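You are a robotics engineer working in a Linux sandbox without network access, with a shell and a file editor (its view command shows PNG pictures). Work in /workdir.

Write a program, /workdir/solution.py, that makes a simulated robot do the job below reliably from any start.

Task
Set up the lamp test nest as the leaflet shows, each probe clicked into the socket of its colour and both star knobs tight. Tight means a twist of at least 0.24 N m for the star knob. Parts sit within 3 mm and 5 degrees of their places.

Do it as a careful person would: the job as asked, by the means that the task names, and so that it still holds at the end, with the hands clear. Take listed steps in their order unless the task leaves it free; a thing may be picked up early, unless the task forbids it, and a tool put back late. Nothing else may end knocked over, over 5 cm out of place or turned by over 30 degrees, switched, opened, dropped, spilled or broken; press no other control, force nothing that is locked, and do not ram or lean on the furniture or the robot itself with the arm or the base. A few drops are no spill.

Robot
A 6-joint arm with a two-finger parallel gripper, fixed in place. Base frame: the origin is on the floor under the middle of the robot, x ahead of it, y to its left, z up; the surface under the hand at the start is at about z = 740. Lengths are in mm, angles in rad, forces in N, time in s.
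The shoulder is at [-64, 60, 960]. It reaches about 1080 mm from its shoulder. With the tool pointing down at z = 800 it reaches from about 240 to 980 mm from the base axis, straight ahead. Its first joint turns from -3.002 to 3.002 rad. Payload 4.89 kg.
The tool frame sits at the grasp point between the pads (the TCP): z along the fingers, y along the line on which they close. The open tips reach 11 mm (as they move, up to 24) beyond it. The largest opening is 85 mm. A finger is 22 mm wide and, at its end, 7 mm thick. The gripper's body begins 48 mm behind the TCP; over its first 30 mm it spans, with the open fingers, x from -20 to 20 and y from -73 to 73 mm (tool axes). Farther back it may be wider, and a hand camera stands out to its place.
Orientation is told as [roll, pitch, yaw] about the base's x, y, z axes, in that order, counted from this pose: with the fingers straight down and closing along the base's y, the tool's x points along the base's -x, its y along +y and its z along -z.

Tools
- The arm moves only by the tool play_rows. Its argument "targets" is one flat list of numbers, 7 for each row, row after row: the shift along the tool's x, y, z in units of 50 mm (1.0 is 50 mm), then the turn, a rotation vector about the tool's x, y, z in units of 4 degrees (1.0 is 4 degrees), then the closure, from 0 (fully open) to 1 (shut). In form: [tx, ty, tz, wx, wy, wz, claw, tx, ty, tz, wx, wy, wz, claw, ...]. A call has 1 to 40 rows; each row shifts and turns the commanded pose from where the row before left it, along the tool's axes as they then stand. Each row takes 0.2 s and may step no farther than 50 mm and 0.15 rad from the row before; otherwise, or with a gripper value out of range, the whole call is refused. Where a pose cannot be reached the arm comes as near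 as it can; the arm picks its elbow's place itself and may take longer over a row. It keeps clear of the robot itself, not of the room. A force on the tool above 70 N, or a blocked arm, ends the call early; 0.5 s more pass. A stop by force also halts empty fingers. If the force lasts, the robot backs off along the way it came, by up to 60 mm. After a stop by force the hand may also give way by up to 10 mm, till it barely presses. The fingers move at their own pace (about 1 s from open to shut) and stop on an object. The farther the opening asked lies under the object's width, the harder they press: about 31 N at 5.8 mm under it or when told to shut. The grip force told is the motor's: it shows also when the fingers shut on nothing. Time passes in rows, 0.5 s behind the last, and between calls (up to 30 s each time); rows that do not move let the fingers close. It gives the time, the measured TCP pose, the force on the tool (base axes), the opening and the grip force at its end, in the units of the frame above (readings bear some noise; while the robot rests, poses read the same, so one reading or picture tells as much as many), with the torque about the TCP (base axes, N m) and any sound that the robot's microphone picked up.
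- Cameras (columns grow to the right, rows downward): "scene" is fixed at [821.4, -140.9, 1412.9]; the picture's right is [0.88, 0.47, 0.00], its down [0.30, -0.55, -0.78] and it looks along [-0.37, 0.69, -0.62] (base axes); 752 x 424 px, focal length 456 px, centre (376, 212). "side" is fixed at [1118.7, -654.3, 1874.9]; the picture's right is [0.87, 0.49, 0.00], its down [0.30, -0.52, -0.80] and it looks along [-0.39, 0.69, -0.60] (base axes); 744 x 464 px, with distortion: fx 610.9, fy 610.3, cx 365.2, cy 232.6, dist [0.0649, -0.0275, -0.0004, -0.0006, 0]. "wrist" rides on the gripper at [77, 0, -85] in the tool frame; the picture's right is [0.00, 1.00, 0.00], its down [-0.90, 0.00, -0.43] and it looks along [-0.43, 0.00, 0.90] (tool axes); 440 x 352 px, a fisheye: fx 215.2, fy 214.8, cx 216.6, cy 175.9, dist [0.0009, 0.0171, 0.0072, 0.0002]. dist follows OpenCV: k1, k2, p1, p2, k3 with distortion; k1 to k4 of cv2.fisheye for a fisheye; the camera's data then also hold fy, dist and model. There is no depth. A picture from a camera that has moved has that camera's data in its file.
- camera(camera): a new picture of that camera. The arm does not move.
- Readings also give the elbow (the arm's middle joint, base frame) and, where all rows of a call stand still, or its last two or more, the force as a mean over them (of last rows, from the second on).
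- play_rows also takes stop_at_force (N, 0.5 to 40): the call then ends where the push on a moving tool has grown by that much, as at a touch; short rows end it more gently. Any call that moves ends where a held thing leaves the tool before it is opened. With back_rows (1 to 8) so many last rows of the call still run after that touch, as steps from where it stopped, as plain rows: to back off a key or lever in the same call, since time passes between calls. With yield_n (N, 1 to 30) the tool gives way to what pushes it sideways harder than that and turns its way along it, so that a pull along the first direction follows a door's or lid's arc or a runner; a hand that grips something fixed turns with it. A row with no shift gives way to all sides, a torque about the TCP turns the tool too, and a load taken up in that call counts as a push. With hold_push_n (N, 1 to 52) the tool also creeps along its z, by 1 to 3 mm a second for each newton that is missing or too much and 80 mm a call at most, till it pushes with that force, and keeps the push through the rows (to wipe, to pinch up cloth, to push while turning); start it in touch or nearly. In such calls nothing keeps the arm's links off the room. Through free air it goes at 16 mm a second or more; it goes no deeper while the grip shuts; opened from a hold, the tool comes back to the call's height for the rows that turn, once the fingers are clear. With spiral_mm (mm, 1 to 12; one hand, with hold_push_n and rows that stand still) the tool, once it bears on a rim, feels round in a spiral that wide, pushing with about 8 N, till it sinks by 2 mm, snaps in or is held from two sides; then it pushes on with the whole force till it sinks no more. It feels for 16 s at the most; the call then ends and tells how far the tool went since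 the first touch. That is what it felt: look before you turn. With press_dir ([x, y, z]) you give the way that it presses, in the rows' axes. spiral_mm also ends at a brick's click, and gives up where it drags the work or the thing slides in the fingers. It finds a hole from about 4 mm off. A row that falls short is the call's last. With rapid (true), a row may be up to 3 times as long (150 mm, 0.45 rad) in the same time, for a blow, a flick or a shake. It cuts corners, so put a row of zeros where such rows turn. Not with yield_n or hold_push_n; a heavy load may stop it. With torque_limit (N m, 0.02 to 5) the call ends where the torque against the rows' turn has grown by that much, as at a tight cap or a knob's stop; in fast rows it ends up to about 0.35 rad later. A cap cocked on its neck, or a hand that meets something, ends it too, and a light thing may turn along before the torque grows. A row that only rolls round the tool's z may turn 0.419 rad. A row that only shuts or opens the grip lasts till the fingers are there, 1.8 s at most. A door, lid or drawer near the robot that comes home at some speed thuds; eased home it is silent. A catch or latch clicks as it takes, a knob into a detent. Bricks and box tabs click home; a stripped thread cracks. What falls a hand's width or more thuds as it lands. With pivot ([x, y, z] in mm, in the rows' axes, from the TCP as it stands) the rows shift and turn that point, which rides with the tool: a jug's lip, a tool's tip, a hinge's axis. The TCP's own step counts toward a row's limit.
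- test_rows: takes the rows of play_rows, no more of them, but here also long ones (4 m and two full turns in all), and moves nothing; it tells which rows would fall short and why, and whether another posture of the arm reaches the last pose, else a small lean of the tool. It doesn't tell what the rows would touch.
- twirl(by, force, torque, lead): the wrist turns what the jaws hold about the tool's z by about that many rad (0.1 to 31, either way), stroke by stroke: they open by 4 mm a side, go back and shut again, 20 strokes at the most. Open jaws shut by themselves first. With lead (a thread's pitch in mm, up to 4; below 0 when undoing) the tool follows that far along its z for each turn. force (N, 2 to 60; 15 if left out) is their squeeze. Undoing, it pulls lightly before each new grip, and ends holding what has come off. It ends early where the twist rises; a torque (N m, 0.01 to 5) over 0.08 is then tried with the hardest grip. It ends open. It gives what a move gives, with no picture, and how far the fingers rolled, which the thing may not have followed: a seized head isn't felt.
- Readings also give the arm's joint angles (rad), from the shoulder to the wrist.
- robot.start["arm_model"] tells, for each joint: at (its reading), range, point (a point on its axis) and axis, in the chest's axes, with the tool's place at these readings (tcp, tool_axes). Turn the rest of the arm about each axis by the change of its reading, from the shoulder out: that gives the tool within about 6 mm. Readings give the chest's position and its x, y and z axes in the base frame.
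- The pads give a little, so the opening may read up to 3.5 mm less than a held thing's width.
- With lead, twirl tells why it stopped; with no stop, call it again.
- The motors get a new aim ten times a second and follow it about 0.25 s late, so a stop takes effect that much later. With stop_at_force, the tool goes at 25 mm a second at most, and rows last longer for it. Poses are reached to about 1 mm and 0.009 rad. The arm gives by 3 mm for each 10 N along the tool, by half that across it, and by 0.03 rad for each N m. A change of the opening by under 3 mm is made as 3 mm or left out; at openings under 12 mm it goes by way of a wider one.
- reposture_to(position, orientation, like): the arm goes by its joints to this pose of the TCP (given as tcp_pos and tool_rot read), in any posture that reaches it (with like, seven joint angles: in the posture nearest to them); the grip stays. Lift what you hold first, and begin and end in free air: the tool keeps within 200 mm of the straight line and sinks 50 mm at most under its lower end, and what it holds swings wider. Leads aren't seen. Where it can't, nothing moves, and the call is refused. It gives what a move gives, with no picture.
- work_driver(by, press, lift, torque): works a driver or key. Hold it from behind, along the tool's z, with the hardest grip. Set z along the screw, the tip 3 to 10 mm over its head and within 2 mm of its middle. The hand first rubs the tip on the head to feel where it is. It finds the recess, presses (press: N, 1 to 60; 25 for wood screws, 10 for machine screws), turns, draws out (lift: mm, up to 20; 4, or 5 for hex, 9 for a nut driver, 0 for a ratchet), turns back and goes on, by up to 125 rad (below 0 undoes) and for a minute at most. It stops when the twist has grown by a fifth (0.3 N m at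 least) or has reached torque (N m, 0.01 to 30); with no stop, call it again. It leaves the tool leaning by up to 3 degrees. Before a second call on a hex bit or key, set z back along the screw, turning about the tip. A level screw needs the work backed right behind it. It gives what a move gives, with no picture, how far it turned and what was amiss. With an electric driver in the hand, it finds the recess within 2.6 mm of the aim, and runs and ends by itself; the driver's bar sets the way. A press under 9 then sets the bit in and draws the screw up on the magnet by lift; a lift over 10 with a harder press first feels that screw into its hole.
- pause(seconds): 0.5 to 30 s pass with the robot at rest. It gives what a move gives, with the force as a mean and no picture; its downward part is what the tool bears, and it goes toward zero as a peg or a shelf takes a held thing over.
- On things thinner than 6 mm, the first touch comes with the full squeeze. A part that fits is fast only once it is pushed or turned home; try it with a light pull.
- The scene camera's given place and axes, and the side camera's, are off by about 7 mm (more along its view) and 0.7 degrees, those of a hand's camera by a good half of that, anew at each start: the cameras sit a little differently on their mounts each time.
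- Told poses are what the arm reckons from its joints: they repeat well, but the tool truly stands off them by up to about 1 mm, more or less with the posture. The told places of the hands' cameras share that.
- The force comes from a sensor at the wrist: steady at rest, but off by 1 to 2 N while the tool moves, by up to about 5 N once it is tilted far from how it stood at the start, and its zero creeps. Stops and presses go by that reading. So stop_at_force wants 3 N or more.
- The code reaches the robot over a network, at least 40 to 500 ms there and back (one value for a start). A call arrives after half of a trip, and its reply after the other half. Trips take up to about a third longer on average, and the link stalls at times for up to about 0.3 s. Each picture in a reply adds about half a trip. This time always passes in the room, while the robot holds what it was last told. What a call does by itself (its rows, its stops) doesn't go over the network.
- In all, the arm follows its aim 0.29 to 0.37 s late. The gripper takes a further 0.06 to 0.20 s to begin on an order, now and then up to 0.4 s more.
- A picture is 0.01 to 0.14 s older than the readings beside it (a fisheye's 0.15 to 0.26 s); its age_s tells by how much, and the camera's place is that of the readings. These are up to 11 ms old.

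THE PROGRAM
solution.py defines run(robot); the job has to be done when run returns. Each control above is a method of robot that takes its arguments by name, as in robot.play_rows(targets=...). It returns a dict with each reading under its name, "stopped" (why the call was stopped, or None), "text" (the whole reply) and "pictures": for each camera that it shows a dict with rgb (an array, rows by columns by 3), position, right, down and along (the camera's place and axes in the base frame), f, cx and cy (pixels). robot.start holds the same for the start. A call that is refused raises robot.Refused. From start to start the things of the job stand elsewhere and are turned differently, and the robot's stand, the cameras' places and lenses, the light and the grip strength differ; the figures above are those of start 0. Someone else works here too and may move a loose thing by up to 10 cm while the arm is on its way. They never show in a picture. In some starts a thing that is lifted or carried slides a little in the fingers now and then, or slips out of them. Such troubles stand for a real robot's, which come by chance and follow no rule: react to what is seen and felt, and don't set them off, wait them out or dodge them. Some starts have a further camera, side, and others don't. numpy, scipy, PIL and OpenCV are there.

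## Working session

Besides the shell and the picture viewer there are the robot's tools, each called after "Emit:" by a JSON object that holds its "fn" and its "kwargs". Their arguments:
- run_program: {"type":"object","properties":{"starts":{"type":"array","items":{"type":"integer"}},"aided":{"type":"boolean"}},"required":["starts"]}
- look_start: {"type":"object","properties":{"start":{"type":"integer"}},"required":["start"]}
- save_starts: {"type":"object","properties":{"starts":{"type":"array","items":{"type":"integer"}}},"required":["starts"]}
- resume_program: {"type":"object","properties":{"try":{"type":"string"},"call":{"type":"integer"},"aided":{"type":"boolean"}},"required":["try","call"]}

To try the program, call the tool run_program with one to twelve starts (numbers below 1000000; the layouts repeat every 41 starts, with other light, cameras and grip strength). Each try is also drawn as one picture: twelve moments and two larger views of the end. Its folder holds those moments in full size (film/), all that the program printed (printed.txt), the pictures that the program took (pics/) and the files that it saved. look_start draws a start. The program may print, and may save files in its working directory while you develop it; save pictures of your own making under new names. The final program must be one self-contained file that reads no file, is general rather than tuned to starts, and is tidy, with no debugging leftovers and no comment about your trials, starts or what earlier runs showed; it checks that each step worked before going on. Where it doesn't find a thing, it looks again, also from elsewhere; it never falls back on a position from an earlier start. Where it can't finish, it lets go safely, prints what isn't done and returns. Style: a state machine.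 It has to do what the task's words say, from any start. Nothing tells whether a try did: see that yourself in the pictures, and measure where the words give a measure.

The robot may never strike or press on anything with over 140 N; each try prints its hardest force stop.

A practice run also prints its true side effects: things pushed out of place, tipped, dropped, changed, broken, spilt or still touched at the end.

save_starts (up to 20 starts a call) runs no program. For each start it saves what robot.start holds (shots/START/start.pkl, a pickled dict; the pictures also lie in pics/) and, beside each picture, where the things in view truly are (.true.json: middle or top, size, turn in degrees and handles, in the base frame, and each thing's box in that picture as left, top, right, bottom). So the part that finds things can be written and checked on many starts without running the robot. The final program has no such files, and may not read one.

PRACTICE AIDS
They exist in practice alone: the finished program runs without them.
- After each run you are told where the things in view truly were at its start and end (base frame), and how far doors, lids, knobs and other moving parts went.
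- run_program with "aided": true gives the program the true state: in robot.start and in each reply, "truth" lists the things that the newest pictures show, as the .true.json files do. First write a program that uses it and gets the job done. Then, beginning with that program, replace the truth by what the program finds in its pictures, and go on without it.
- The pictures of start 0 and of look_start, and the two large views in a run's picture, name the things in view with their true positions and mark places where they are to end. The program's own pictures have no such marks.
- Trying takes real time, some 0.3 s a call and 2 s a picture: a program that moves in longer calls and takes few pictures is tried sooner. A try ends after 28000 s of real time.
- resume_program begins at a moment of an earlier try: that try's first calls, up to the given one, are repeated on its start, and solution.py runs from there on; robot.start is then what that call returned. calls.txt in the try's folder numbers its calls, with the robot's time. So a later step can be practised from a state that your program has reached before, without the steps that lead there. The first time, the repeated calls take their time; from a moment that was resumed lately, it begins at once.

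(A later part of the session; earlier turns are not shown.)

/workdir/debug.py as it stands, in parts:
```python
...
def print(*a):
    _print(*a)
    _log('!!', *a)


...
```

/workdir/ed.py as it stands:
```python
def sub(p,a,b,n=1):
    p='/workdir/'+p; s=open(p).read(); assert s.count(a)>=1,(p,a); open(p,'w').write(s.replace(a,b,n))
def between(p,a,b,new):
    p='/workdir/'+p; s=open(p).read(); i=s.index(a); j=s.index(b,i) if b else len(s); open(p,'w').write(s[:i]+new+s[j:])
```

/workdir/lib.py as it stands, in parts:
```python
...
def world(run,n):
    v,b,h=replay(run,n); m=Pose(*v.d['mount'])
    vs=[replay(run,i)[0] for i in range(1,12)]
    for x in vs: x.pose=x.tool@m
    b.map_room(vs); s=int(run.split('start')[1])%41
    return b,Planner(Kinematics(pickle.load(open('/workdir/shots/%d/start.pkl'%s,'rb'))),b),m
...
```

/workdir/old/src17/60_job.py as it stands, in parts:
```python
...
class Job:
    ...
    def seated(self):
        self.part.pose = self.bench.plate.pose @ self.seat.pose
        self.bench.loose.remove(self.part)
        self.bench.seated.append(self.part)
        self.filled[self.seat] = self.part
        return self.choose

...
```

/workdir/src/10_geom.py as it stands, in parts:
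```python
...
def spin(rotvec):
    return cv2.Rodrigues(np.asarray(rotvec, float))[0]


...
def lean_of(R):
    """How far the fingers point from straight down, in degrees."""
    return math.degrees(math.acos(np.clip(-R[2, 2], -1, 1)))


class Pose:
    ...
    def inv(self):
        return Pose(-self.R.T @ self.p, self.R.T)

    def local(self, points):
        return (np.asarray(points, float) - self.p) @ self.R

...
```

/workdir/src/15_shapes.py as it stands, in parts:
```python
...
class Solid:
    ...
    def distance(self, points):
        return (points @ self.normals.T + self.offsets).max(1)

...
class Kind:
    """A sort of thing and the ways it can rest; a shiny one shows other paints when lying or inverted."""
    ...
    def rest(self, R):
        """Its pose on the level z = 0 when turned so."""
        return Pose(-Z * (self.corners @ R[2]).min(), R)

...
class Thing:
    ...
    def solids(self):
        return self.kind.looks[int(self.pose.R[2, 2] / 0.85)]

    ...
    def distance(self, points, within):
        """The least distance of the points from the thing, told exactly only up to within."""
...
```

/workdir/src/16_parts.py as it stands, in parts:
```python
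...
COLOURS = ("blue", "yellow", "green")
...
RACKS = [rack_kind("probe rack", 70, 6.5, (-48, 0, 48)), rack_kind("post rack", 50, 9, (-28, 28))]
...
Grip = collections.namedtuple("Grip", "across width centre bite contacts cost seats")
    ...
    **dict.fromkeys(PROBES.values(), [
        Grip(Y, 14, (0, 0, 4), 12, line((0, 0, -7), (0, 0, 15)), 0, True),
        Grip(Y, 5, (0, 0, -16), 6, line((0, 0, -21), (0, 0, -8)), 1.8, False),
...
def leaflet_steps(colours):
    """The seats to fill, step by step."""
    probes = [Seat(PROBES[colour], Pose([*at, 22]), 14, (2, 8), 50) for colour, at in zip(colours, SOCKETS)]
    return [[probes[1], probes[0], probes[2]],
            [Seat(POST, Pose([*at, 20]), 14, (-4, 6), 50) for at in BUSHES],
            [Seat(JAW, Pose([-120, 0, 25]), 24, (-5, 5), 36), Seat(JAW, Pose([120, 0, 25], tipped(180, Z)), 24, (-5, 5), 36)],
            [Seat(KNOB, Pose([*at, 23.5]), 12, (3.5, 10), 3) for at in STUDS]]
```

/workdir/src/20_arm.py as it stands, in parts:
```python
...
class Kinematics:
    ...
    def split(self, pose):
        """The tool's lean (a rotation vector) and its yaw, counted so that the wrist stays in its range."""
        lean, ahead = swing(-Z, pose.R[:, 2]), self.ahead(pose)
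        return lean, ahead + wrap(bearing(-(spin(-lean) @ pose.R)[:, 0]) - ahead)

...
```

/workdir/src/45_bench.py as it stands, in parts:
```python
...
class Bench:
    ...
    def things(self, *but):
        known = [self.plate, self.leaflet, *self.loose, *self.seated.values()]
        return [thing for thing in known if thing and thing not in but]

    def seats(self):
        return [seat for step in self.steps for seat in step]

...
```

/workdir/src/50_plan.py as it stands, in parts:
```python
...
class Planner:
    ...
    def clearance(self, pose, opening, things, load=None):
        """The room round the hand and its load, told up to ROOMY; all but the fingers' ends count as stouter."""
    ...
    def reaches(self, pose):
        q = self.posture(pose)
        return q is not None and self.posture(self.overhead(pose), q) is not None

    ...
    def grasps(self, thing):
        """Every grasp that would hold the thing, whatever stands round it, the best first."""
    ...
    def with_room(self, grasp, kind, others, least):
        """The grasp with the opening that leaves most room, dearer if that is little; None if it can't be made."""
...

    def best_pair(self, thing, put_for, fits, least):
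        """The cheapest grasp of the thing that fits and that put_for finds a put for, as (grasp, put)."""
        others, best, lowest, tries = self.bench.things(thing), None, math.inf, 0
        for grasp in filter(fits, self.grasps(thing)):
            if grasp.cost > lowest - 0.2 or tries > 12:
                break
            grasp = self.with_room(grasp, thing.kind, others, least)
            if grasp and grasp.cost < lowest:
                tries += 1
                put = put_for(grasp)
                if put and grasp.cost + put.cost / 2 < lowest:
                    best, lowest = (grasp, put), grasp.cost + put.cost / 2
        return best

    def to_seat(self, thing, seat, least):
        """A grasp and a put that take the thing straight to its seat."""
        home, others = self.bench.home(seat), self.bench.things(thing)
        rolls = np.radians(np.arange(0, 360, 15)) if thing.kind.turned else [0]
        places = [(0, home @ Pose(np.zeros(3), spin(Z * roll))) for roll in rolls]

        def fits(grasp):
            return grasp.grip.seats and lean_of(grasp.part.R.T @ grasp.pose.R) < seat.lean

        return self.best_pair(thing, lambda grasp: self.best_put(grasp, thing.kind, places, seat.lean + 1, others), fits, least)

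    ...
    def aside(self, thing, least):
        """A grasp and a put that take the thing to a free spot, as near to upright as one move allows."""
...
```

Emit:
{"fn": "run_program", "kwargs": {"starts": [1110,1111,1112,1113,1114,1115,1116,1117], "aided": true}}

```text
start 1110: the program ran to its end; ended at 627 s after 276 calls; force stops 1, the hardest at 70 N; side effects: none; picture: runs/024_start1110/film.png
truly, at the start (base frame, mm): rest post middle [357.0, 807.0, 759.0], turned 88.0 degrees; nest jaw middle [888.0, 296.0, 765.0], turned -106.0 degrees; rest post middle [382.0, 659.0, 759.0], turned 121.0 degrees; nest jaw middle [797.0, 170.0, 765.0], turned -101.0 degrees; blue test probe middle [498.0, 774.0, 747.0], turned 123.0 degrees; yellow test probe middle [452.0, 584.0, 747.0], turned 18.0 degrees; green test probe middle [540.0, 413.0, 747.0], turned -74.0 degrees; star knob middle [724.0, 523.0, 751.0], turned 64.0 degrees; star knob middle [959.0, 349.0, 751.0], turned 72.0 degrees; post rack middle [378.0, 711.0, 752.0], turned -45.0 degrees
truly, at the end (base frame, mm): rest post middle [357.0, 807.0, 759.0], turned 88.0 degrees; nest jaw middle [888.0, 296.0, 765.0], turned -106.0 degrees; rest post middle [382.0, 659.0, 759.0], turned 121.0 degrees; nest jaw middle [797.0, 170.0, 765.0], turned -101.0 degrees; blue test probe middle [597.0, 503.0, 778.0], turned -165.0 degrees; yellow test probe middle [621.0, 479.0, 778.0], turned -116.0 degrees; green test probe middle [658.0, 434.0, 777.0], turned -142.0 degrees; star knob middle [724.0, 523.0, 751.0], turned 64.0 degrees; star knob middle [959.0, 349.0, 751.0], turned 72.0 degrees; probe rack middle [451.0, 644.0, 752.0], turned -48.0 degrees; leaflet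 middle [818.0, 661.0, 873.0], turned -53.0 degrees; post rack middle [378.0, 711.0, 752.0], turned -45.0 degrees
Setback in bring: dropped on purpose
Setback in bring: dropped on purpose
Setback in bring: dropped on purpose
Setback in plan: there is no way to take the green probe
Setback in plan: there is no way to take the green probe
Setback in plan: there is no way to take the green probe
Setback in plan: there is no way to take the green probe
Setback in plan: there is no way to take the green probe
Setback in plan: there is no way to take the green probe
Setback in plan: there is no way to take the green probe
Setback in plan: there is no way to take the green probe
Setback in plan: there is no way to take the green probe
Setback in plan: there is no way to take the green probe
Setback in plan: there is no way to take the green probe
Setback in plan: there is no way to take the green probe
Setback in plan: there is no way to take the green probe
Setback in plan: there is no way to take the green probe
Setback in plan: there is no way to take the green probe
Not done: the yellow probe at +0 mm along the plate
Not done: the blue probe at -34 mm along the plate
Not done: the green probe at +34 mm along the plate
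Not done: the rest post at -52 mm along the plate
Not done: the rest post at +52 mm along the plate
Not done: the nest jaw at -120 mm along the plate
Not done: the nest jaw at +120 mm along the plate
Not done: the star knob at -140 mm along the plate
Not done: the star knob at +140 mm along the plate

start 1111: the program ran to its end; ended at 1659 s after 565 calls; force stops 0; side effects: none; picture: runs/024_start1111/film.png
truly, at the start (base frame, mm): rest post middle [230.0, 723.0, 759.0], turned -148.0 degrees; nest jaw middle [421.0, 225.0, 765.0], turned 64.0 degrees; rest post middle [193.0, 634.0, 759.0], turned 63.0 degrees; nest jaw middle [552.0, 169.0, 765.0], turned -72.0 degrees; blue test probe middle [596.0, 518.0, 747.0], turned -95.0 degrees; yellow test probe middle [245.0, 781.0, 747.0], turned 28.0 degrees; green test probe middle [276.0, 471.0, 747.0], turned -93.0 degrees; star knob middle [834.0, 274.0, 751.0], turned -62.0 degrees; star knob middle [624.0, 458.0, 751.0], turned 125.0 degrees
truly, at the end (base frame, mm): rest post middle [441.0, 444.0, 776.0], turned -125.0 degrees; nest jaw middle [580.0, 339.0, 781.0], turned 135.0 degrees; rest post middle [515.0, 370.0, 776.0], turned 174.0 degrees; nest jaw middle [410.0, 509.0, 781.0], turned -47.0 degrees; blue test probe middle [491.0, 468.0, 778.0], turned -158.0 degrees; yellow test probe middle [515.0, 444.0, 779.0], turned -162.0 degrees; green test probe middle [539.0, 420.0, 778.0], turned 126.0 degrees; star knob middle [594.0, 326.0, 779.0], turned -47.0 degrees; star knob middle [396.0, 523.0, 779.0], turned -124.0 degrees; probe rack middle [336.0, 612.0, 752.0], turned -45.0 degrees; leaflet middle [674.0, 697.0, 873.0], turned -43.0 degrees; post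 rack middle [272.0, 675.0, 752.0], turned -45.0 degrees
Setback in pick: the fingers closed to 0.0 mm, not on the green probe
The green probe is not where it was.
Setback in bring: dropped on purpose
Setback in bring: dropped on purpose
Setback in bring: dropped on purpose
Setback in bring: dropped on purpose
Setback in bring: dropped on purpose
Setback in bring: dropped on purpose
Setback in bring: dropped on purpose
The nest is set up.

start 1112: the program ran to its end; ended at 1469 s after 515 calls; force stops 0; side effects: none; picture: runs/024_start1112/film.png
truly, at the start (base frame, mm): rest post middle [608.0, 648.0, 759.0], turned -146.0 degrees; nest jaw middle [832.0, 215.0, 765.0], turned 105.0 degrees; rest post middle [314.0, 775.0, 759.0], turned -144.0 degrees; nest jaw middle [766.0, 307.0, 765.0], turned 160.0 degrees; blue test probe middle [373.0, 501.0, 747.0], turned 144.0 degrees; yellow test probe middle [465.0, 597.0, 747.0], turned -12.0 degrees; green test probe middle [483.0, 744.0, 747.0], turned 169.0 degrees; star knob middle [963.0, 253.0, 751.0], turned 27.0 degrees; star knob middle [583.0, 344.0, 751.0], turned -114.0 degrees; probe rack middle [406.0, 576.0, 752.0], turned -28.0 degrees
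truly, at the end (base frame, mm): rest post middle [547.0, 480.0, 776.0], turned -116.0 degrees; nest jaw middle [516.0, 545.0, 781.0], turned -45.0 degrees; rest post middle [621.0, 406.0, 776.0], turned 154.0 degrees; nest jaw middle [686.0, 375.0, 781.0], turned 135.0 degrees; blue test probe middle [597.0, 503.0, 778.0], turned -161.0 degrees; yellow test probe middle [621.0, 480.0, 778.0], turned -69.0 degrees; green test probe middle [645.0, 456.0, 778.0], turned -125.0 degrees; star knob middle [700.0, 361.0, 779.0], turned 33.0 degrees; star knob middle [502.0, 559.0, 779.0], turned 29.0 degrees; probe rack middle [406.0, 576.0, 752.0], turned -28.0 degrees; leaflet middle [723.0, 753.0, 873.0], turned -50.0 degrees; post rack middle [378.0, 711.0, 752.0], turned -45.0 degrees
Setback in bring: dropped on purpose
Setback in bring: dropped on purpose
Setback in bring: dropped on purpose
Setback in bring: dropped on purpose
Setback in bring: dropped on purpose
The star knob is not where it was.
The nest is set up.

start 1113: the program ran to its end; ended at 1386 s after 459 calls; force stops 1, the hardest at 70 N; side effects: none; picture: runs/024_start1113/film.png
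truly, at the start (base frame, mm): rest post middle [272.0, 919.0, 759.0], turned 122.0 degrees; nest jaw middle [718.0, 587.0, 765.0], turned -112.0 degrees; rest post middle [409.0, 559.0, 759.0], turned -78.0 degrees; nest jaw middle [598.0, 244.0, 765.0], turned -98.0 degrees; blue test probe middle [258.0, 707.0, 747.0], turned -11.0 degrees; yellow test probe middle [445.0, 793.0, 747.0], turned 95.0 degrees; green test probe middle [349.0, 679.0, 747.0], turned -162.0 degrees; star knob middle [884.0, 385.0, 751.0], turned -43.0 degrees; star knob middle [736.0, 416.0, 751.0], turned 157.0 degrees
truly, at the end (base frame, mm): rest post middle [477.0, 621.0, 776.0], turned -118.0 degrees; nest jaw middle [446.0, 686.0, 781.0], turned -44.0 degrees; rest post middle [550.0, 548.0, 776.0], turned -50.0 degrees; nest jaw middle [616.0, 516.0, 781.0], turned 135.0 degrees; blue test probe middle [527.0, 645.0, 779.0], turned -135.0 degrees; yellow test probe middle [550.0, 621.0, 778.0], turned -170.0 degrees; green test probe middle [574.0, 597.0, 778.0], turned -132.0 degrees; star knob middle [629.0, 502.0, 779.0], turned 38.0 degrees; star knob middle [431.0, 700.0, 779.0], turned 165.0 degrees; probe rack middle [401.0, 840.0, 752.0], turned -54.0 degrees; leaflet middle [687.0, 884.0, 873.0], turned -39.0 degrees; post rack middle [308.0, 852.0, 752.0], turned -45.0 degrees
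Setback in bring: dropped on purpose
Setback in bring: dropped on purpose
Setback in bring: dropped on purpose
Setback in bring: dropped on purpose
The nest is set up.

start 1114: the program ran to its end; ended at 578 s after 232 calls; force stops 0; side effects: none; picture: runs/024_start1114/film.png
truly, at the start (base frame, mm): rest post middle [606.0, 738.0, 759.0], turned 128.0 degrees; nest jaw middle [870.0, 278.0, 765.0], turned 36.0 degrees; rest post middle [281.0, 615.0, 750.0], turned -19.0 degrees; nest jaw middle [1005.0, 257.0, 765.0], turned 131.0 degrees; blue test probe middle [558.0, 771.0, 747.0], turned 55.0 degrees; yellow test probe middle [541.0, 811.0, 747.0], turned -63.0 degrees; green test probe middle [484.0, 508.0, 747.0], turned 59.0 degrees; star knob middle [816.0, 480.0, 751.0], turned -79.0 degrees; star knob middle [624.0, 362.0, 751.0], turned 74.0 degrees; probe rack middle [477.0, 683.0, 752.0], turned -45.0 degrees
truly, at the end (base frame, mm): rest post middle [606.0, 738.0, 759.0], turned 128.0 degrees; nest jaw middle [870.0, 278.0, 765.0], turned 36.0 degrees; rest post middle [281.0, 615.0, 750.0], turned -19.0 degrees; nest jaw middle [1005.0, 257.0, 765.0], turned 131.0 degrees; blue test probe middle [632.0, 539.0, 778.0], turned -137.0 degrees; yellow test probe middle [656.0, 515.0, 778.0], turned -139.0 degrees; green test probe middle [699.0, 478.0, 777.0], turned -135.0 degrees; star knob middle [816.0, 480.0, 751.0], turned -79.0 degrees; star knob middle [624.0, 362.0, 751.0], turned 74.0 degrees; leaflet middle [903.0, 613.0, 873.0], turned -40.0 degrees; probe rack middle [477.0, 683.0, 752.0], turned -45.0 degrees; post rack middle [327.0, 674.0, 752.0], turned -36.0 degrees
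The yellow probe has not found its seat.
Setback in bring: dropped on purpose
Setback in plan: there is no way to take the green probe
Setback in plan: there is no way to take the green probe
Setback in plan: there is no way to take the green probe
Setback in plan: there is no way to take the green probe
Setback in plan: there is no way to take the green probe
Setback in plan: there is no way to take the green probe
Setback in plan: there is no way to take the green probe
Setback in plan: there is no way to take the green probe
Setback in plan: there is no way to take the green probe
Setback in plan: there is no way to take the green probe
Setback in plan: there is no way to take the green probe
Setback in plan: there is no way to take the green probe
Setback in plan: there is no way to take the green probe
Setback in plan: there is no way to take the green probe
Setback in plan: there is no way to take the green probe
Setback in plan: there is no way to take the green probe
Not done: the yellow probe at +0 mm along the plate
Not done: the blue probe at -34 mm along the plate
Not done: the green probe at +34 mm along the plate
Not done: the rest post at -52 mm along the plate
Not done: the rest post at +52 mm along the plate
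Not done: the nest jaw at -120 mm along the plate
Not done: the nest jaw at +120 mm along the plate
Not done: the star knob at -140 mm along the plate
Not done: the star knob at +140 mm along the plate

start 1115: the program ran to its end; ended at 1550 s after 498 calls; force stops 0; side effects: none; picture: runs/024_start1115/film.png
truly, at the start (base frame, mm): rest post middle [385.0, 367.0, 759.0], turned -39.0 degrees; nest jaw middle [643.0, 126.0, 765.0], turned 60.0 degrees; rest post middle [314.0, 439.0, 759.0], turned -137.0 degrees; nest jaw middle [782.0, -44.0, 765.0], turned -49.0 degrees; blue test probe middle [422.0, 532.0, 750.0], turned 143.0 degrees; yellow test probe middle [562.0, 486.0, 747.0], turned -104.0 degrees; green test probe middle [418.0, 605.0, 747.0], turned 59.0 degrees; star knob middle [494.0, 190.0, 751.0], turned -101.0 degrees; star knob middle [796.0, 305.0, 751.0], turned -3.0 degrees; post rack middle [343.0, 605.0, 752.0], turned -45.0 degrees; probe rack middle [470.0, 561.0, 752.0], turned -26.0 degrees
truly, at the end (base frame, mm): rest post middle [512.0, 373.0, 776.0], turned -10.0 degrees; nest jaw middle [481.0, 439.0, 781.0], turned -46.0 degrees; rest post middle [586.0, 300.0, 776.0], turned -122.0 degrees; nest jaw middle [651.0, 269.0, 781.0], turned 134.0 degrees; blue test probe middle [561.0, 397.0, 778.0], turned -179.0 degrees; yellow test probe middle [585.0, 374.0, 778.0], turned -175.0 degrees; green test probe middle [609.0, 349.0, 778.0], turned -80.0 degrees; star knob middle [467.0, 453.0, 779.0], turned -113.0 degrees; star knob middle [665.0, 255.0, 779.0], turned -1.0 degrees; probe rack middle [470.0, 561.0, 752.0], turned -26.0 degrees; leaflet middle [769.0, 562.0, 873.0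], turned -47.0 degrees; post rack middle [343.0, 605.0, 752.0], turned -45.0 degrees
Setback in bring: dropped on purpose
Setback in pick: the green probe is no longer where it was
The green probe is not where it was.
Setback in bring: dropped on purpose
Setback in bring: dropped on purpose
Setback in bring: dropped on purpose
Setback in bring: dropped on purpose
The nest is set up.

start 1116: the program ran to its end; ended at 622 s after 268 calls; force stops 0; side effects: none; picture: runs/024_start1116/film.png
truly, at the start (base frame, mm): rest post middle [298.0, 915.0, 759.0], turned 60.0 degrees; nest jaw middle [671.0, 264.0, 765.0], turned 41.0 degrees; rest post middle [556.0, 678.0, 759.0], turned 18.0 degrees; nest jaw middle [639.0, 423.0, 765.0], turned -122.0 degrees; blue test probe middle [480.0, 689.0, 747.0], turned 164.0 degrees; yellow test probe middle [459.0, 454.0, 747.0], turned -164.0 degrees; green test probe middle [250.0, 901.0, 747.0], turned -94.0 degrees; star knob middle [816.0, 253.0, 751.0], turned -25.0 degrees; star knob middle [823.0, 481.0, 751.0], turned -5.0 degrees
truly, at the end (base frame, mm): rest post middle [298.0, 915.0, 759.0], turned 60.0 degrees; nest jaw middle [671.0, 264.0, 765.0], turned 41.0 degrees; rest post middle [556.0, 678.0, 759.0], turned 18.0 degrees; nest jaw middle [639.0, 423.0, 765.0], turned -122.0 degrees; blue test probe middle [501.0, 628.0, 777.0], turned -122.0 degrees; yellow test probe middle [515.0, 585.0, 778.0], turned -122.0 degrees; green test probe middle [539.0, 561.0, 778.0], turned -34.0 degrees; star knob middle [816.0, 253.0, 751.0], turned -25.0 degrees; star knob middle [823.0, 481.0, 751.0], turned -5.0 degrees; leaflet middle [614.0, 869.0, 873.0], turned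 -51.0 degrees; probe rack middle [336.0, 753.0, 752.0], turned -45.0 degrees; post rack middle [272.0, 817.0, 752.0], turned -45.0 degrees
Setback in bring: dropped on purpose
Setback in bring: dropped on purpose
Setback in plan: there is no way to take the blue probe
Setback in bring: dropped on purpose
Setback in plan: there is no way to take the blue probe
Setback in plan: there is no way to take the blue probe
Setback in plan: there is no way to take the blue probe
Setback in plan: there is no way to take the blue probe
Setback in plan: there is no way to take the blue probe
Setback in plan: there is no way to take the blue probe
Setback in plan: there is no way to take the blue probe
Setback in plan: there is no way to take the blue probe
Setback in plan: there is no way to take the blue probe
Setback in plan: there is no way to take the blue probe
Setback in plan: there is no way to take the blue probe
Setback in plan: there is no way to take the blue probe
Setback in plan: there is no way to take the blue probe
Setback in plan: there is no way to take the blue probe
Not done: the yellow probe at +0 mm along the plate
Not done: the blue probe at -34 mm along the plate
Not done: the green probe at +34 mm along the plate
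Not done: the rest post at -52 mm along the plate
Not done: the rest post at +52 mm along the plate
Not done: the nest jaw at -120 mm along the plate
Not done: the nest jaw at +120 mm along the plate
Not done: the star knob at -140 mm along the plate
Not done: the star knob at +140 mm along the plate

start 1117: the program ran to its end; ended at 690 s after 275 calls; force stops 0; side effects: none; picture: runs/024_start1117/film.png
truly, at the start (base frame, mm): rest post middle [418.0, 537.0, 759.0], turned 149.0 degrees; nest jaw middle [724.0, 346.0, 765.0], turned 171.0 degrees; rest post middle [542.0, 762.0, 759.0], turned 89.0 degrees; nest jaw middle [886.0, 412.0, 765.0], turned 100.0 degrees; blue test probe middle [497.0, 693.0, 758.0], turned 155.0 degrees; yellow test probe middle [337.0, 672.0, 747.0], turned 73.0 degrees; green test probe middle [453.0, 792.0, 747.0], turned -113.0 degrees; star knob middle [828.0, 517.0, 751.0], turned 75.0 degrees; star knob middle [686.0, 208.0, 751.0], turned -150.0 degrees
truly, at the end (base frame, mm): rest post middle [418.0, 537.0, 759.0], turned 149.0 degrees; nest jaw middle [724.0, 346.0, 765.0], turned 171.0 degrees; rest post middle [578.0, 702.0, 750.0], turned 31.0 degrees; nest jaw middle [886.0, 412.0, 765.0], turned 100.0 degrees; blue test probe middle [606.0, 597.0, 777.0], turned -128.0 degrees; yellow test probe middle [621.0, 550.0, 778.0], turned -150.0 degrees; green test probe middle [645.0, 493.0, 777.0], turned -120.0 degrees; star knob middle [828.0, 517.0, 751.0], turned 75.0 degrees; star knob middle [686.0, 208.0, 751.0], turned -150.0 degrees; leaflet middle [819.0, 750.0, 873.0], turned -49.0 degrees; probe rack middle [456.0, 687.0, 752.0], turned -58.0 degrees; post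 rack middle [378.0, 781.0, 752.0], turned -45.0 degrees
Setback in bring: dropped on purpose
Setback in plan: there is no way to take the blue probe
Setback in bring: dropped on purpose
Setback in plan: there is no way to take the green probe
Setback in plan: there is no way to take the blue probe
Setback in plan: there is no way to take the green probe
Setback in plan: there is no way to take the blue probe
Setback in plan: there is no way to take the green probe
Setback in plan: there is no way to take the blue probe
Setback in plan: there is no way to take the green probe
Setback in plan: there is no way to take the blue probe
Setback in plan: there is no way to take the green probe
Setback in plan: there is no way to take the blue probe
Setback in plan: there is no way to take the green probe
Setback in plan: there is no way to take the blue probe
Setback in plan: there is no way to take the green probe
Setback in plan: there is no way to take the blue probe
Setback in plan: there is no way to take the green probe
Setback in plan: there is no way to take the blue probe
Setback in plan: there is no way to take the green probe
Setback in plan: there is no way to take the blue probe
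Setback in plan: there is no way to take the green probe
Setback in plan: there is no way to take the blue probe
Setback in plan: there is no way to take the green probe
Setback in plan: there is no way to take the blue probe
Setback in plan: there is no way to take the green probe
Setback in plan: there is no way to take the blue probe
Setback in plan: there is no way to take the blue probe
Setback in plan: there is no way to take the green probe
Setback in plan: there is no way to take the green probe
Setback in plan: there is no way to take the blue probe
Not done: the yellow probe at +0 mm along the plate
Not done: the blue probe at -34 mm along the plate
Not done: the green probe at +34 mm along the plate
Not done: the rest post at -52 mm along the plate
Not done: the rest post at +52 mm along the plate
Not done: the nest jaw at -120 mm along the plate
Not done: the nest jaw at +120 mm along the plate
Not done: the star knob at -140 mm along the plate
Not done: the star knob at +140 mm along the plate
```

```bash
cd /workdir && export OMP_NUM_THREADS=1 OPENBLAS_NUM_THREADS=1 && for s in 1110 1114; do echo == $s; grep -n "no way" -m1 -B16 runs/024_start$s/log.txt | cut -c1-220; done; echo; for s in 1110 1113; do echo == $s; grep -n "70 N\|too great\|above 70\|stopped in row.*force on the tool [^c]" -B8 -A6 runs/024_start$s/log.txt | grep -v rated | cut -c1-240 | head -40; done
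```

```text
== 1110
246-PLAN green probe t=399 cpu=73 wall=397 
247-PICK green probe t=399 cpu=75 wall=399 at [558.1 248.4 747.1] tilt 90 | grasp c2.3 lean 55 o28 w14 | put c1.4 lean 35 o23 bring
248-   fit pick green probe #46 d=[ 0.7  0.  -0. ] rot=[ 0.  -0.  -0.2] agree 0.73 vis 0.91
249-   truth pick green probe true-expected [-0.1 -0.4 -0.1] true-fit [-0.8 -0.4 -0.1] tilt 90 fit 90.0 exp 90.0 yaw 90.0 fit 169.9
250-BRING green probe t=412 cpu=75 wall=404 
251-!! let fall green probe
252-!! Setback in bring: dropped on purpose
253-RECOVER green probe t=419 cpu=75 wall=409 
254-      rated #48 green probe [(0.81, 1.0), (0.77, 1.0), (-0.65, 0.0), (-0.92, 0.0)]
255-   found green probe [np.float64(0.81)]
256-CHOOSE green probe t=428 cpu=75 wall=415 
257-INSPECT green probe t=428 cpu=75 wall=415 
258-      rated #50 green probe [(0.79, 1.0), (0.75, 1.0)]
259-      rated #50 star knob [(0.93, 1.0), (0.68, 0.62), (0.67, 0.62), (0.64, 0.62)]
260-      rated #50 green probe [(0.79, 1.0), (0.75, 1.0)]
261-PLAN green probe t=435 cpu=77 wall=423 
262:!! Setback in plan: there is no way to take the green probe
== 1114
178-   truth pick green probe true-expected [ 0.6  0.4 -0.6] true-fit [-0.3  0.6 -0.6] tilt 90 fit 90.0 exp 90.0 yaw 59.0 fit 56.3
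179-BRING green probe t=333 cpu=46 wall=314 
180-!! let fall green probe
181-!! Setback in bring: dropped on purpose
182-RECOVER green probe t=341 cpu=46 wall=319 
183-      rated #38 star knob [(0.93, 1.0), (0.7, 0.62), (0.68, 0.62), (0.56, 0.62)]
184-      rated #38 star knob [(0.91, 1.0), (0.69, 0.62), (0.67, 0.62), (0.64, 0.62)]
185-      rated #38 green probe [(0.85, 1.0), (0.82, 1.0), (-0.65, 0.0), (-0.68, 0.0)]
186-   found green probe [np.float64(0.85)]
187-CHOOSE green probe t=352 cpu=48 wall=330 
188-INSPECT green probe t=352 cpu=48 wall=330 
189-      rated #40 green probe [(0.85, 1.0), (0.83, 1.0), (-0.22, 1.0), (-0.66, 0.0)]
190-      rated #40 star knob [(0.9, 1.0), (0.66, 0.62), (0.65, 0.62), (0.63, 0.62)]
191-      rated #40 star knob [(0.88, 1.0), (0.68, 0.62), (0.66, 0.62), (0.65, 0.61)]
192-      rated #40 green probe [(0.85, 1.0), (0.83, 1.0), (-0.22, 1.0), (-0.66, 0.0)]
193-PLAN green probe t=360 cpu=51 wall=336 
194:!! Setback in plan: there is no way to take the green probe

== 1110
147-   short 6.6
148-   pressed 6.6
149-PUSH_IN yellow probe t=235 cpu=51 wall=265 
150-     r 242.4 [621.3, 479.3, 823.5] F [0.8, -0.4, 1.5] M [0.06, 0.12, -0.01] o 7.2 0.0 stopped in row 10: the force on the tool changed by as much as was ask {}
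151-   touch 5.5
152-     r 244.2 [621.4, 479.4, 823.0] F [0.0, -1.4, 12.5] M [0.04, 0.12, -0.02] o 7.2 0.0  {}
153-     r 245.9 [621.2, 479.2, 822.0] F [-0.3, -0.7, 17.1] M [0.02, 0.22, -0.01] o 7.2 0.0  {}
154-     r 247.6 [621.1, 478.8, 821.1] F [-0.3, -0.5, 21.4] M [0.07, 0.21, -0.01] o 7.2 0.1  {}
155:     r 249.4 [619.9, 478.3, 817.3] F [0.4, 0.2, 2.5] M [-0.01, 0.03, 0.0] o 7.2 0.0 stopped in row 5: the force on the tool passed its limit at 70 N (the  {'heard': 'snap'}
156-   touch -0.7
157-NOTE_SEATED yellow probe t=255 cpu=51 wall=275 
158-CHOOSE yellow probe t=255 cpu=51 wall=275 
159-INSPECT blue probe t=255 cpu=51 wall=275 
== 1113
140-   pressed 5.6
141-PUSH_IN blue probe t=244 cpu=44 wall=265 
142-     r 251.5 [525.7, 645.4, 822.2] F [0.6, 1.2, 0.8] M [-0.12, 0.03, 0.02] o 7.2 0.1 stopped in row 10: the force on the tool changed by as much as was ask {}
143-   touch 4.9
144-     r 253.4 [525.9, 645.4, 821.8] F [0.3, 0.8, 13.1] M [-0.09, 0.0, 0.02] o 7.2 0.1  {}
145-     r 255.3 [525.9, 645.3, 821.7] F [-0.6, 0.7, 18.2] M [-0.17, -0.02, 0.02] o 7.2 0.0  {}
146-     r 257.1 [525.9, 645.2, 821.5] F [-0.8, 0.2, 21.8] M [-0.16, 0.04, 0.02] o 7.2 0.3  {}
147-     r 259.0 [525.6, 644.8, 820.6] F [-0.4, 1.3, 25.1] M [-0.16, 0.02, 0.03] o 7.2 0.2  {}
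148:     r 260.9 [524.9, 645.0, 816.7] F [0.0, 1.3, 1.9] M [-0.11, 0.09, 0.0] o 7.2 0.4 stopped in row 5: the force on the tool passed its limit at 70 N (the  {'heard': 'snap'}
149-   touch -0.6
150-NOTE_SEATED blue probe t=268 cpu=44 wall=278 
151-CHOOSE blue probe t=268 cpu=44 wall=278 
152-INSPECT green probe t=268 cpu=44 wall=278 
```

```bash
cd /workdir && for s in 1110 1113; do echo == $s; grep -n "stopped" runs/024_start$s/log.txt | grep -v "changed by as much\|it sank" | cut -c1-260; ls runs/024_start$s | grep -v "^v[0-9]"; done; head -5 runs/024_start1110/calls.txt
```

```text
== 1110
155:     r 249.4 [619.9, 478.3, 817.3] F [0.4, 0.2, 2.5] M [-0.01, 0.03, 0.0] o 7.2 0.0 stopped in row 5: the force on the tool passed its limit at 70 N (the  {'heard': 'snap'}
calls.txt
film
film.png
log.txt
pics
printed.txt
solution.py
== 1113
148:     r 260.9 [524.9, 645.0, 816.7] F [0.0, 1.3, 1.9] M [-0.11, 0.09, 0.0] o 7.2 0.4 stopped in row 5: the force on the tool passed its limit at 70 N (the  {'heard': 'snap'}
calls.txt
film
film.png
log.txt
pics
printed.txt
solution.py
1 0.9 s play_rows
2 2.0 s play_rows
3 6.8 s play_rows
4 6.9 s camera
5 11.5 s play_rows
```

```bash
cd /workdir && export OMP_NUM_THREADS=1 OPENBLAS_NUM_THREADS=1 && grep -h "passed its limit" runs/*/log.txt | grep -o "limit at [0-9]* N" | sort | uniq -c; grep -l "passed its limit" runs/*/log.txt; cat > q1.py <<'E'
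from lib import *
for run,n,name in (('024_start1110',51,'green probe'),('024_start1114',41,'green probe')):
    b,pl,m=world(run,n)
    t=[t for t in b.loose if t.kind.name==name][0]
    print(b.plate.pose.local(t.pose.p), b.plate.pose.R.T@t.pose.R[:,2])
    gs=pl.grasps(t); print(len(gs))
    for g in gs[:5]:
        r=pl.with_room(g,t.kind,b.things(t),0.8)
        print(round(g.cost,2),g.pose.p,lean_of(g.pose.R),pl.clearance(g.pose,14,b.things(t)),pl.reaches(g.pose),r and r.cost)
    seat=[s for s in b.seats() if s.kind is t.kind][0]
    print(pl.to_seat(t,seat,0.8), pl.aside(t,0.8))
E
python3 q1.py
```

```text
      8 limit at 70 N
      1 limit at 96 N
runs/014_start8/log.txt
runs/016_start2/log.txt
runs/016_start7/log.txt
runs/019_start1034/log.txt
runs/020_start1046/log.txt
runs/020_start1058/log.txt
runs/024_start1110/log.txt
runs/024_start1113/log.txt
[58.38 21.68 21.02] [-0.  0.  1.]
1152
0.32 [657.74 433.37 793.94] 0.038692662758743 -0.3383574839716452 True None
0.32 [657.74 433.37 793.94] 0.038692662758743 -0.3383574839716452 True None
0.32 [657.75 433.37 793.94] 0.03923688924113815 1.980719484364485 True None
0.32 [657.75 433.37 793.94] 0.03923688924113815 1.980719484364485 True None
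0.32 [657.75 433.37 793.94] 0.037107187337295525 3.3686904607828083 True 1.9372014843839347
None None
[56.01 32.49 21.03] [ 0. -0.  1.]
1152
0.32 [697.87 478.37 793.98] 0.03820626830458314 0.13659193691642457 True None
0.32 [697.87 478.37 793.98] 0.03820626830458314 0.13659193691642457 True None
0.32 [697.87 478.37 793.98] 0.04464899970724411 -1.948294345750016 True None
0.32 [697.87 478.37 793.98] 0.04464899970724411 -1.948294345750016 True None
0.32 [697.87 478.37 793.98] 0.04804897609635604 -1.9498005118406248 True None
None None
```

```bash
cd /workdir && grep -H "passed its limit" -B1 runs/*/log.txt | cut -c1-230; cat mc2.py; grep -h "'snap'" runs/0{19,20,22,23,24}*/log.txt | wc -l
```

```text
runs/014_start8/log.txt-     r 145.1 [586.4, 374.5, 821.5] F [-8.3, -3.7, 43.9] M [-0.04, 0.2, 0.0] o 8.3 2.3  {}
runs/014_start8/log.txt:     r 146.9 [586.1, 374.8, 817.9] F [0.7, -0.9, 2.4] M [0.0, 0.05, 0.0] o 5.8 3.8 stopped in row 5: the force on the tool passed its limit at 96 N (the  {'heard': 'snap'}
--
runs/016_start2/log.txt-     r 397.9 [679.7, 420.7, 821.4] F [-0.8, -0.3, 23.0] M [-0.03, -0.04, 0.02] o 7.6 0.7  {}
runs/016_start2/log.txt:     r 400.0 [678.7, 419.9, 817.1] F [0.0, -0.2, 3.2] M [-0.01, 0.06, -0.02] o 7.2 0.1 stopped in row 5: the force on the tool passed its limit at 70 N (the  {'heard': 'snap'}
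--
runs/016_start7/log.txt-     r 167.7 [655.8, 516.1, 822.0] F [-1.7, -0.7, 14.9] M [-0.02, -0.04, -0.01] o 7.3 0.1  {}
runs/016_start7/log.txt:     r 169.2 [655.0, 515.4, 817.7] F [0.0, 0.0, 2.1] M [0.01, -0.02, -0.02] o 7.3 0.0 stopped in row 5: the force on the tool passed its limit at 70 N (the  {'heard': 'snap'}
--
runs/016_start7/log.txt-     r 372.3 [679.7, 492.2, 821.7] F [-0.9, -0.9, 14.6] M [0.06, -0.02, -0.02] o 8.1 0.1  {}
runs/016_start7/log.txt:     r 373.8 [679.6, 491.9, 817.9] F [-0.1, -1.2, 1.8] M [-0.01, 0.01, -0.02] o 7.5 0.1 stopped in row 5: the force on the tool passed its limit at 70 N (the  {'heard': 'snap'}
--
runs/019_start1034/log.txt-     r 244.3 [490.5, 610.7, 821.7] F [-0.8, 0.0, 21.3] M [-0.21, 0.12, -0.01] o 7.2 0.3  {}
runs/019_start1034/log.txt:     r 246.4 [489.9, 610.1, 817.7] F [0.0, 0.1, 1.5] M [-0.2, -0.02, -0.02] o 7.2 0.1 stopped in row 5: the force on the tool passed its limit at 70 N (the  {'heard': 'snap'}
--
runs/020_start1046/log.txt-     r 316.8 [503.9, 455.7, 821.8] F [-0.1, -1.0, 21.3] M [0.03, -0.01, -0.02] o 7.0 0.1  {}
runs/020_start1046/log.txt:     r 318.2 [503.0, 455.0, 818.2] F [0.0, 0.6, 2.0] M [-0.06, -0.06, -0.02] o 7.0 0.1 stopped in row 4: the force on the tool passed its limit at 70 N (the  {'heard': 'snap'}
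--
runs/020_start1058/log.txt-     r 265.4 [573.9, 597.4, 820.5] F [-0.4, -1.3, 23.0] M [0.03, 0.1, 0.01] o 8.5 0.0  {}
runs/020_start1058/log.txt:     r 266.5 [574.2, 596.8, 817.2] F [0.2, -0.8, 2.4] M [-0.01, 0.08, 0.01] o 7.6 0.0 stopped in row 3: the force on the tool passed its limit at 70 N (the  {'heard': 'snap'}
--
runs/024_start1110/log.txt-     r 247.6 [621.1, 478.8, 821.1] F [-0.3, -0.5, 21.4] M [0.07, 0.21, -0.01] o 7.2 0.1  {}
runs/024_start1110/log.txt:     r 249.4 [619.9, 478.3, 817.3] F [0.4, 0.2, 2.5] M [-0.01, 0.03, 0.0] o 7.2 0.0 stopped in row 5: the force on the tool passed its limit at 70 N (the  {'heard': 'snap'}
--
runs/024_start1113/log.txt-     r 259.0 [525.6, 644.8, 820.6] F [-0.4, 1.3, 25.1] M [-0.16, 0.02, 0.03] o 7.2 0.2  {}
runs/024_start1113/log.txt:     r 260.9 [524.9, 645.0, 816.7] F [0.0, 1.3, 1.9] M [-0.11, 0.09, 0.0] o 7.2 0.4 stopped in row 5: the force on the tool passed its limit at 70 N (the  {'heard': 'snap'}
from lib import *
import sys,time
b,pl,m=world('016_start24',14); rng=np.random.default_rng(1)
b.loose=[t for t in b.loose if t.kind in RACKS]; P=b.plate.pose; steps=leaflet_steps(COLOURS)
def desc(g): return 'c%.1f lean%.0f o%.0f w%.0f'%(g.cost,lean_of(g.pose.R),g.opening,g.grip.width)
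for si in (1,2,3):
    seat=steps[si][-1]; kind=seat.kind
    b.seated={s:Thing(s.kind,P@s.pose) for st in steps[:si+1] for s in st if s is not seat}
    for ri,rest in list(enumerate(kind.rests))[1:]:
      for yaw in (0.3,2.5):
        t=Thing(kind,Pose(P([100,-150,-16])+rest.p,spin(Z*yaw)@rest.R)); b.loose.append(t); out=[]; t0=time.time()
        for k in range(5):
            pair=pl.to_seat(t,seat,.8); how='seat'
            if not pair: pair=pl.aside(t,.8); how='aside'
            if not pair: out.append('NONE'); break
            t.pose=pair[1].part; out.append('%s %s > %s tilt %.0f'%(how,desc(pair[0]),desc(pair[1]),180-lean_of(t.pose.R)))
            if how=='seat': break
            if abs(180-lean_of(t.pose.R)-112)<1: t.pose=Pose([*t.pose.p[:2],b.level+40],t.pose.R@tipped(-22))
        print(kind.name,ri,'%.0fs'%(time.time()-t0),' | '.join(out)); b.loose.remove(t)
151
```

```bash
cd /workdir && export OMP_NUM_THREADS=1 OPENBLAS_NUM_THREADS=1 && python3 - <<'E'
from ed import sub,between
sub('src/16_parts.py','Grip(Y, 14, (0, 0, 4), 12,','Grip(Y, 14, (0, 0, 4), 10,')
between('src/50_plan.py','    def best_pair(','    def to_seat(','''    def best_pair(self, thing, put_for, fits, least):
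        """The cheapest grasp of the thing that fits and that put_for finds a put for, as (grasp, put)."""
        others, best, lowest, puts = self.bench.things(thing), None, math.inf, {}
        for grasp in filter(fits, self.grasps(thing)):
            if grasp.cost > lowest - 0.2 or len(puts) > (12 if best else 30):
                break
            tool = grasp.part.inv() @ grasp.pose
            hold = tuple(np.round(np.r_[tool.p, 30 * tool.R.ravel()]).astype(int))
            grasp = puts.get(hold, True) and self.with_room(grasp, thing.kind, others, least)
            if grasp and grasp.cost < lowest:
                put = puts[hold] = puts.get(hold) or put_for(grasp)
                if put and grasp.cost + put.cost / 2 < lowest:
                    best, lowest = (grasp, put), grasp.cost + put.cost / 2
        return best

''')
E
python3 q1.py | grep -v "^0\." | cut -c1-200; cat > mc3.py <<'E'
from lib import *
import sys,time
from multiprocessing import Pool
W=[world(r,14) for r in ('016_start24','016_start2','019_start1034','020_start1046')]
steps=leaflet_steps(COLOURS)
def case(seed,where='plate'):
    rng=np.random.default_rng(seed); b,pl,m=W[seed%4]; P=b.plate.pose
    b.steps=steps
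    b.loose=[t for t in b.loose if t.kind in RACKS]
    si=seed//4%4; k=rng.integers(len(steps[si])); seat=steps[si][k]; kind=seat.kind
    b.seated={s:Thing(s.kind,P@s.pose) for s in sum(steps[:si],[])+steps[si][:k]}
    while True:
        w={'nest jaw':[3,2,1,1,1],'star knob':[2,2,1,2],'rest post':[1,6,1]}.get(kind.name,[9,1]); rest=kind.rests[rng.choice(len(w),p=np.array(w)/sum(w))]
        if where=='plate': at=P([rng.uniform(-165,165),rng.uniform(-56,56),0])
        else: at=P([rng.uniform(-330,330),rng.uniform(-130,300),-16])
        t=Thing(kind,Pose(at+rest.p,spin(Z*rng.uniform(0,6.3))@rest.R))
        pts=t.pose(kind.skin)
        gap=min(o.distance(pts+Z*.6,30) for o in b.things())
        if where=='plate':
            own=Thing(Kind('x',b.plate.kind.solids[2:]),P)
            gap=min([own.distance(pts,30)]+[o.distance(pts,30) for o in b.seated.values()])
        if gap>0 and (where=='plate' or gap<12): break
    b.loose.append(t); return b,pl,t,seat,gap
def one(a):
    b,pl,t,seat,gap=case(*a); t0=time.process_time(); res='NONE'
    for least in (0.8,-1.5):
        if pl.to_seat(t,seat,least): res='seat%.1f'%least; break
        if pl.aside(t,least): res='aside%.1f'%least; break
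    return a[0],t.kind.name.split()[-1],res,round(180-lean_of(t.pose.R)),b.plate.pose.local(t.pose.p).round(),round(gap,1),time.process_time()-t0
if __name__=='__main__':
    with Pool(2) as p: R=p.map(one,[(s,sys.argv[1]) for s in range(int(sys.argv[2]))],1)
    print(sorted(collections.Counter((r[1],r[2]) for r in R).items())); print('cpu',np.percentile([r[-1] for r in R],[50,90,100]))
    for r in R:
        if r[2]=='NONE': print(r)
E
time timeout 500 python3 mc3.py plate 320
```

```text
[58.38 21.68 21.02] [-0.  0.  1.]
1152
(Grasp(cost=np.float64(0.45000000000000984), pose=<lib.Pose object at 0x7f93e12712b0>, part=<lib.Pose object at 0x7f93e1271850>, opening=28, grip=Grip(across=array([0., 1., 0.]), width=14, centre=(0, 
       [ 0.,  0., -6.],
       [ 0.,  0., -5.],
       [ 0.,  0., -4.],
       [ 0.,  0., -3.],
       [ 0.,  0., -2.],
       [ 0.,  0., -1.],
       [ 0.,  0.,  0.],
       [ 0.,  0.,  1.],
       [ 0.,  0.,  2.],
       [ 0.,  0.,  3.],
       [ 0.,  0.,  4.],
       [ 0.,  0.,  5.],
       [ 0.,  0.,  6.],
       [ 0.,  0.,  7.],
       [ 0.,  0.,  8.],
       [ 0.,  0.,  9.],
       [ 0.,  0., 10.],
       [ 0.,  0., 11.],
       [ 0.,  0., 12.],
       [ 0.,  0., 13.],
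       [ 0.,  0., 14.],
       [ 0.,  0., 15.]]), cost=0, seats=True)), Grasp(cost=np.float64(1.6885016654536806), pose=<lib.Pose object at 0x7f93e12d0bf0>, part=<lib.Pose object at 0x7f93e12d10d0>, opening=19.0, grip=Grip(a
       [ 0.,  0., -6.],
       [ 0.,  0., -5.],
       [ 0.,  0., -4.],
       [ 0.,  0., -3.],
       [ 0.,  0., -2.],
       [ 0.,  0., -1.],
       [ 0.,  0.,  0.],
       [ 0.,  0.,  1.],
       [ 0.,  0.,  2.],
       [ 0.,  0.,  3.],
       [ 0.,  0.,  4.],
       [ 0.,  0.,  5.],
       [ 0.,  0.,  6.],
       [ 0.,  0.,  7.],
       [ 0.,  0.,  8.],
       [ 0.,  0.,  9.],
       [ 0.,  0., 10.],
       [ 0.,  0., 11.],
       [ 0.,  0., 12.],
       [ 0.,  0., 13.],
       [ 0.,  0., 14.],
       [ 0.,  0., 15.]]), cost=0, seats=True))) (Grasp(cost=np.float64(3.1000000000000036), pose=<lib.Pose object at 0x7f93e1251250>, part=<lib.Pose object at 0x7f93e12509b0>, opening=28, grip=Grip(ac
       [ 0.,  0., -6.],
       [ 0.,  0., -5.],
       [ 0.,  0., -4.],
       [ 0.,  0., -3.],
       [ 0.,  0., -2.],
       [ 0.,  0., -1.],
       [ 0.,  0.,  0.],
       [ 0.,  0.,  1.],
       [ 0.,  0.,  2.],
       [ 0.,  0.,  3.],
       [ 0.,  0.,  4.],
       [ 0.,  0.,  5.],
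       [ 0.,  0.,  6.],
       [ 0.,  0.,  7.],
       [ 0.,  0.,  8.],
       [ 0.,  0.,  9.],
       [ 0.,  0., 10.],
       [ 0.,  0., 11.],
       [ 0.,  0., 12.],
       [ 0.,  0., 13.],
       [ 0.,  0., 14.],
       [ 0.,  0., 15.]]), cost=0, seats=True)), Grasp(cost=np.float64(0.7784268543007953), pose=<lib.Pose object at 0x7f93e12c87d0>, part=<lib.Pose object at 0x7f93e12c8a10>, opening=28, grip=Grip(acr
       [ 0.,  0., -6.],
       [ 0.,  0., -5.],
       [ 0.,  0., -4.],
       [ 0.,  0., -3.],
       [ 0.,  0., -2.],
       [ 0.,  0., -1.],
       [ 0.,  0.,  0.],
       [ 0.,  0.,  1.],
       [ 0.,  0.,  2.],
       [ 0.,  0.,  3.],
       [ 0.,  0.,  4.],
       [ 0.,  0.,  5.],
       [ 0.,  0.,  6.],
       [ 0.,  0.,  7.],
       [ 0.,  0.,  8.],
       [ 0.,  0.,  9.],
       [ 0.,  0., 10.],
       [ 0.,  0., 11.],
       [ 0.,  0., 12.],
       [ 0.,  0., 13.],
       [ 0.,  0., 14.],
       [ 0.,  0., 15.]]), cost=0, seats=True)))
[56.01 32.49 21.03] [ 0. -0.  1.]
1152
(Grasp(cost=np.float64(0.4499999999999946), pose=<lib.Pose object at 0x7f93e1320d10>, part=<lib.Pose object at 0x7f93e13212b0>, opening=28, grip=Grip(across=array([0., 1., 0.]), width=14, centre=(0, 0
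       [ 0.,  0., -6.],
       [ 0.,  0., -5.],
       [ 0.,  0., -4.],
       [ 0.,  0., -3.],
       [ 0.,  0., -2.],
       [ 0.,  0., -1.],
       [ 0.,  0.,  0.],
       [ 0.,  0.,  1.],
       [ 0.,  0.,  2.],
       [ 0.,  0.,  3.],
       [ 0.,  0.,  4.],
       [ 0.,  0.,  5.],
       [ 0.,  0.,  6.],
       [ 0.,  0.,  7.],
       [ 0.,  0.,  8.],
       [ 0.,  0.,  9.],
       [ 0.,  0., 10.],
       [ 0.,  0., 11.],
       [ 0.,  0., 12.],
       [ 0.,  0., 13.],
       [ 0.,  0., 14.],
       [ 0.,  0., 15.]]), cost=0, seats=True)), Grasp(cost=np.float64(1.6907300074689218), pose=<lib.Pose object at 0x7f93e13df230>, part=<lib.Pose object at 0x7f93e13df710>, opening=19.0, grip=Grip(a
       [ 0.,  0., -6.],
       [ 0.,  0., -5.],
       [ 0.,  0., -4.],
       [ 0.,  0., -3.],
       [ 0.,  0., -2.],
       [ 0.,  0., -1.],
       [ 0.,  0.,  0.],
       [ 0.,  0.,  1.],
       [ 0.,  0.,  2.],
       [ 0.,  0.,  3.],
       [ 0.,  0.,  4.],
       [ 0.,  0.,  5.],
       [ 0.,  0.,  6.],
       [ 0.,  0.,  7.],
       [ 0.,  0.,  8.],
       [ 0.,  0.,  9.],
       [ 0.,  0., 10.],
       [ 0.,  0., 11.],
       [ 0.,  0., 12.],
       [ 0.,  0., 13.],
       [ 0.,  0., 14.],
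       [ 0.,  0., 15.]]), cost=0, seats=True))) (Grasp(cost=np.float64(3.100000000000001), pose=<lib.Pose object at 0x7f93e131a210>, part=<lib.Pose object at 0x7f93e1319f10>, opening=28, grip=Grip(acr
       [ 0.,  0., -6.],
       [ 0.,  0., -5.],
       [ 0.,  0., -4.],
       [ 0.,  0., -3.],
       [ 0.,  0., -2.],
       [ 0.,  0., -1.],
       [ 0.,  0.,  0.],
       [ 0.,  0.,  1.],
       [ 0.,  0.,  2.],
       [ 0.,  0.,  3.],
       [ 0.,  0.,  4.],
       [ 0.,  0.,  5.],
       [ 0.,  0.,  6.],
       [ 0.,  0.,  7.],
       [ 0.,  0.,  8.],
       [ 0.,  0.,  9.],
       [ 0.,  0., 10.],
       [ 0.,  0., 11.],
       [ 0.,  0., 12.],
       [ 0.,  0., 13.],
       [ 0.,  0., 14.],
       [ 0.,  0., 15.]]), cost=0, seats=True)), Grasp(cost=np.float64(0.789633388917682), pose=<lib.Pose object at 0x7f93e13d67b0>, part=<lib.Pose object at 0x7f93e13d4e90>, opening=28, grip=Grip(acro
       [ 0.,  0., -6.],
       [ 0.,  0., -5.],
       [ 0.,  0., -4.],
       [ 0.,  0., -3.],
       [ 0.,  0., -2.],
       [ 0.,  0., -1.],
       [ 0.,  0.,  0.],
       [ 0.,  0.,  1.],
       [ 0.,  0.,  2.],
       [ 0.,  0.,  3.],
       [ 0.,  0.,  4.],
       [ 0.,  0.,  5.],
       [ 0.,  0.,  6.],
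       [ 0.,  0.,  7.],
       [ 0.,  0.,  8.],
       [ 0.,  0.,  9.],
       [ 0.,  0., 10.],
       [ 0.,  0., 11.],
       [ 0.,  0., 12.],
       [ 0.,  0., 13.],
       [ 0.,  0., 14.],
       [ 0.,  0., 15.]]), cost=0, seats=True)))
[(('jaw', 'NONE'), 6), (('jaw', 'aside-1.5'), 2), (('jaw', 'aside0.8'), 38), (('jaw', 'seat0.8'), 34), (('knob', 'NONE'), 2), (('knob', 'aside-1.5'), 2), (('knob', 'aside0.8'), 54), (('knob', 'seat0.8'), 22), (('post', 'aside0.8'), 29), (('post', 'seat0.8'), 51), (('probe', 'aside0.8'), 25), (('probe', 'seat-1.5'), 1), (('probe', 'seat0.8'), 54)]
cpu [ 1.11  2.17 21.34]
(57, 'jaw', 'NONE', 90, array([-87.,  45.,  22.]), np.float64(6.5), 0.6466672799999991)
(88, 'jaw', 'NONE', 90, array([ 93., -32.,  40.]), np.float64(6.6), 2.967606240000002)
(138, 'jaw', 'NONE', 90, array([84., 35., 22.]), np.float64(2.5), 0.6666728100000086)
(152, 'jaw', 'NONE', 90, array([131.,  17.,  22.]), np.float64(3.9), 0.5921513900000122)
(153, 'jaw', 'NONE', 90, array([-40.,  38.,  22.]), np.float64(1.1), 0.6863913789999998)
(254, 'knob', 'NONE', 52, array([ 82., -36.,  14.]), np.float64(0.1), 20.579121923999992)
(284, 'knob', 'NONE', 90, array([52.,  5., 16.]), np.float64(4.7), 21.34341470299998)
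(313, 'jaw', 'NONE', 90, array([ 90., -30.,  40.]), np.float64(5.9), 1.5086349899999902)
real	3m44.982s
user	7m19.008s
sys	0m0.304s
```

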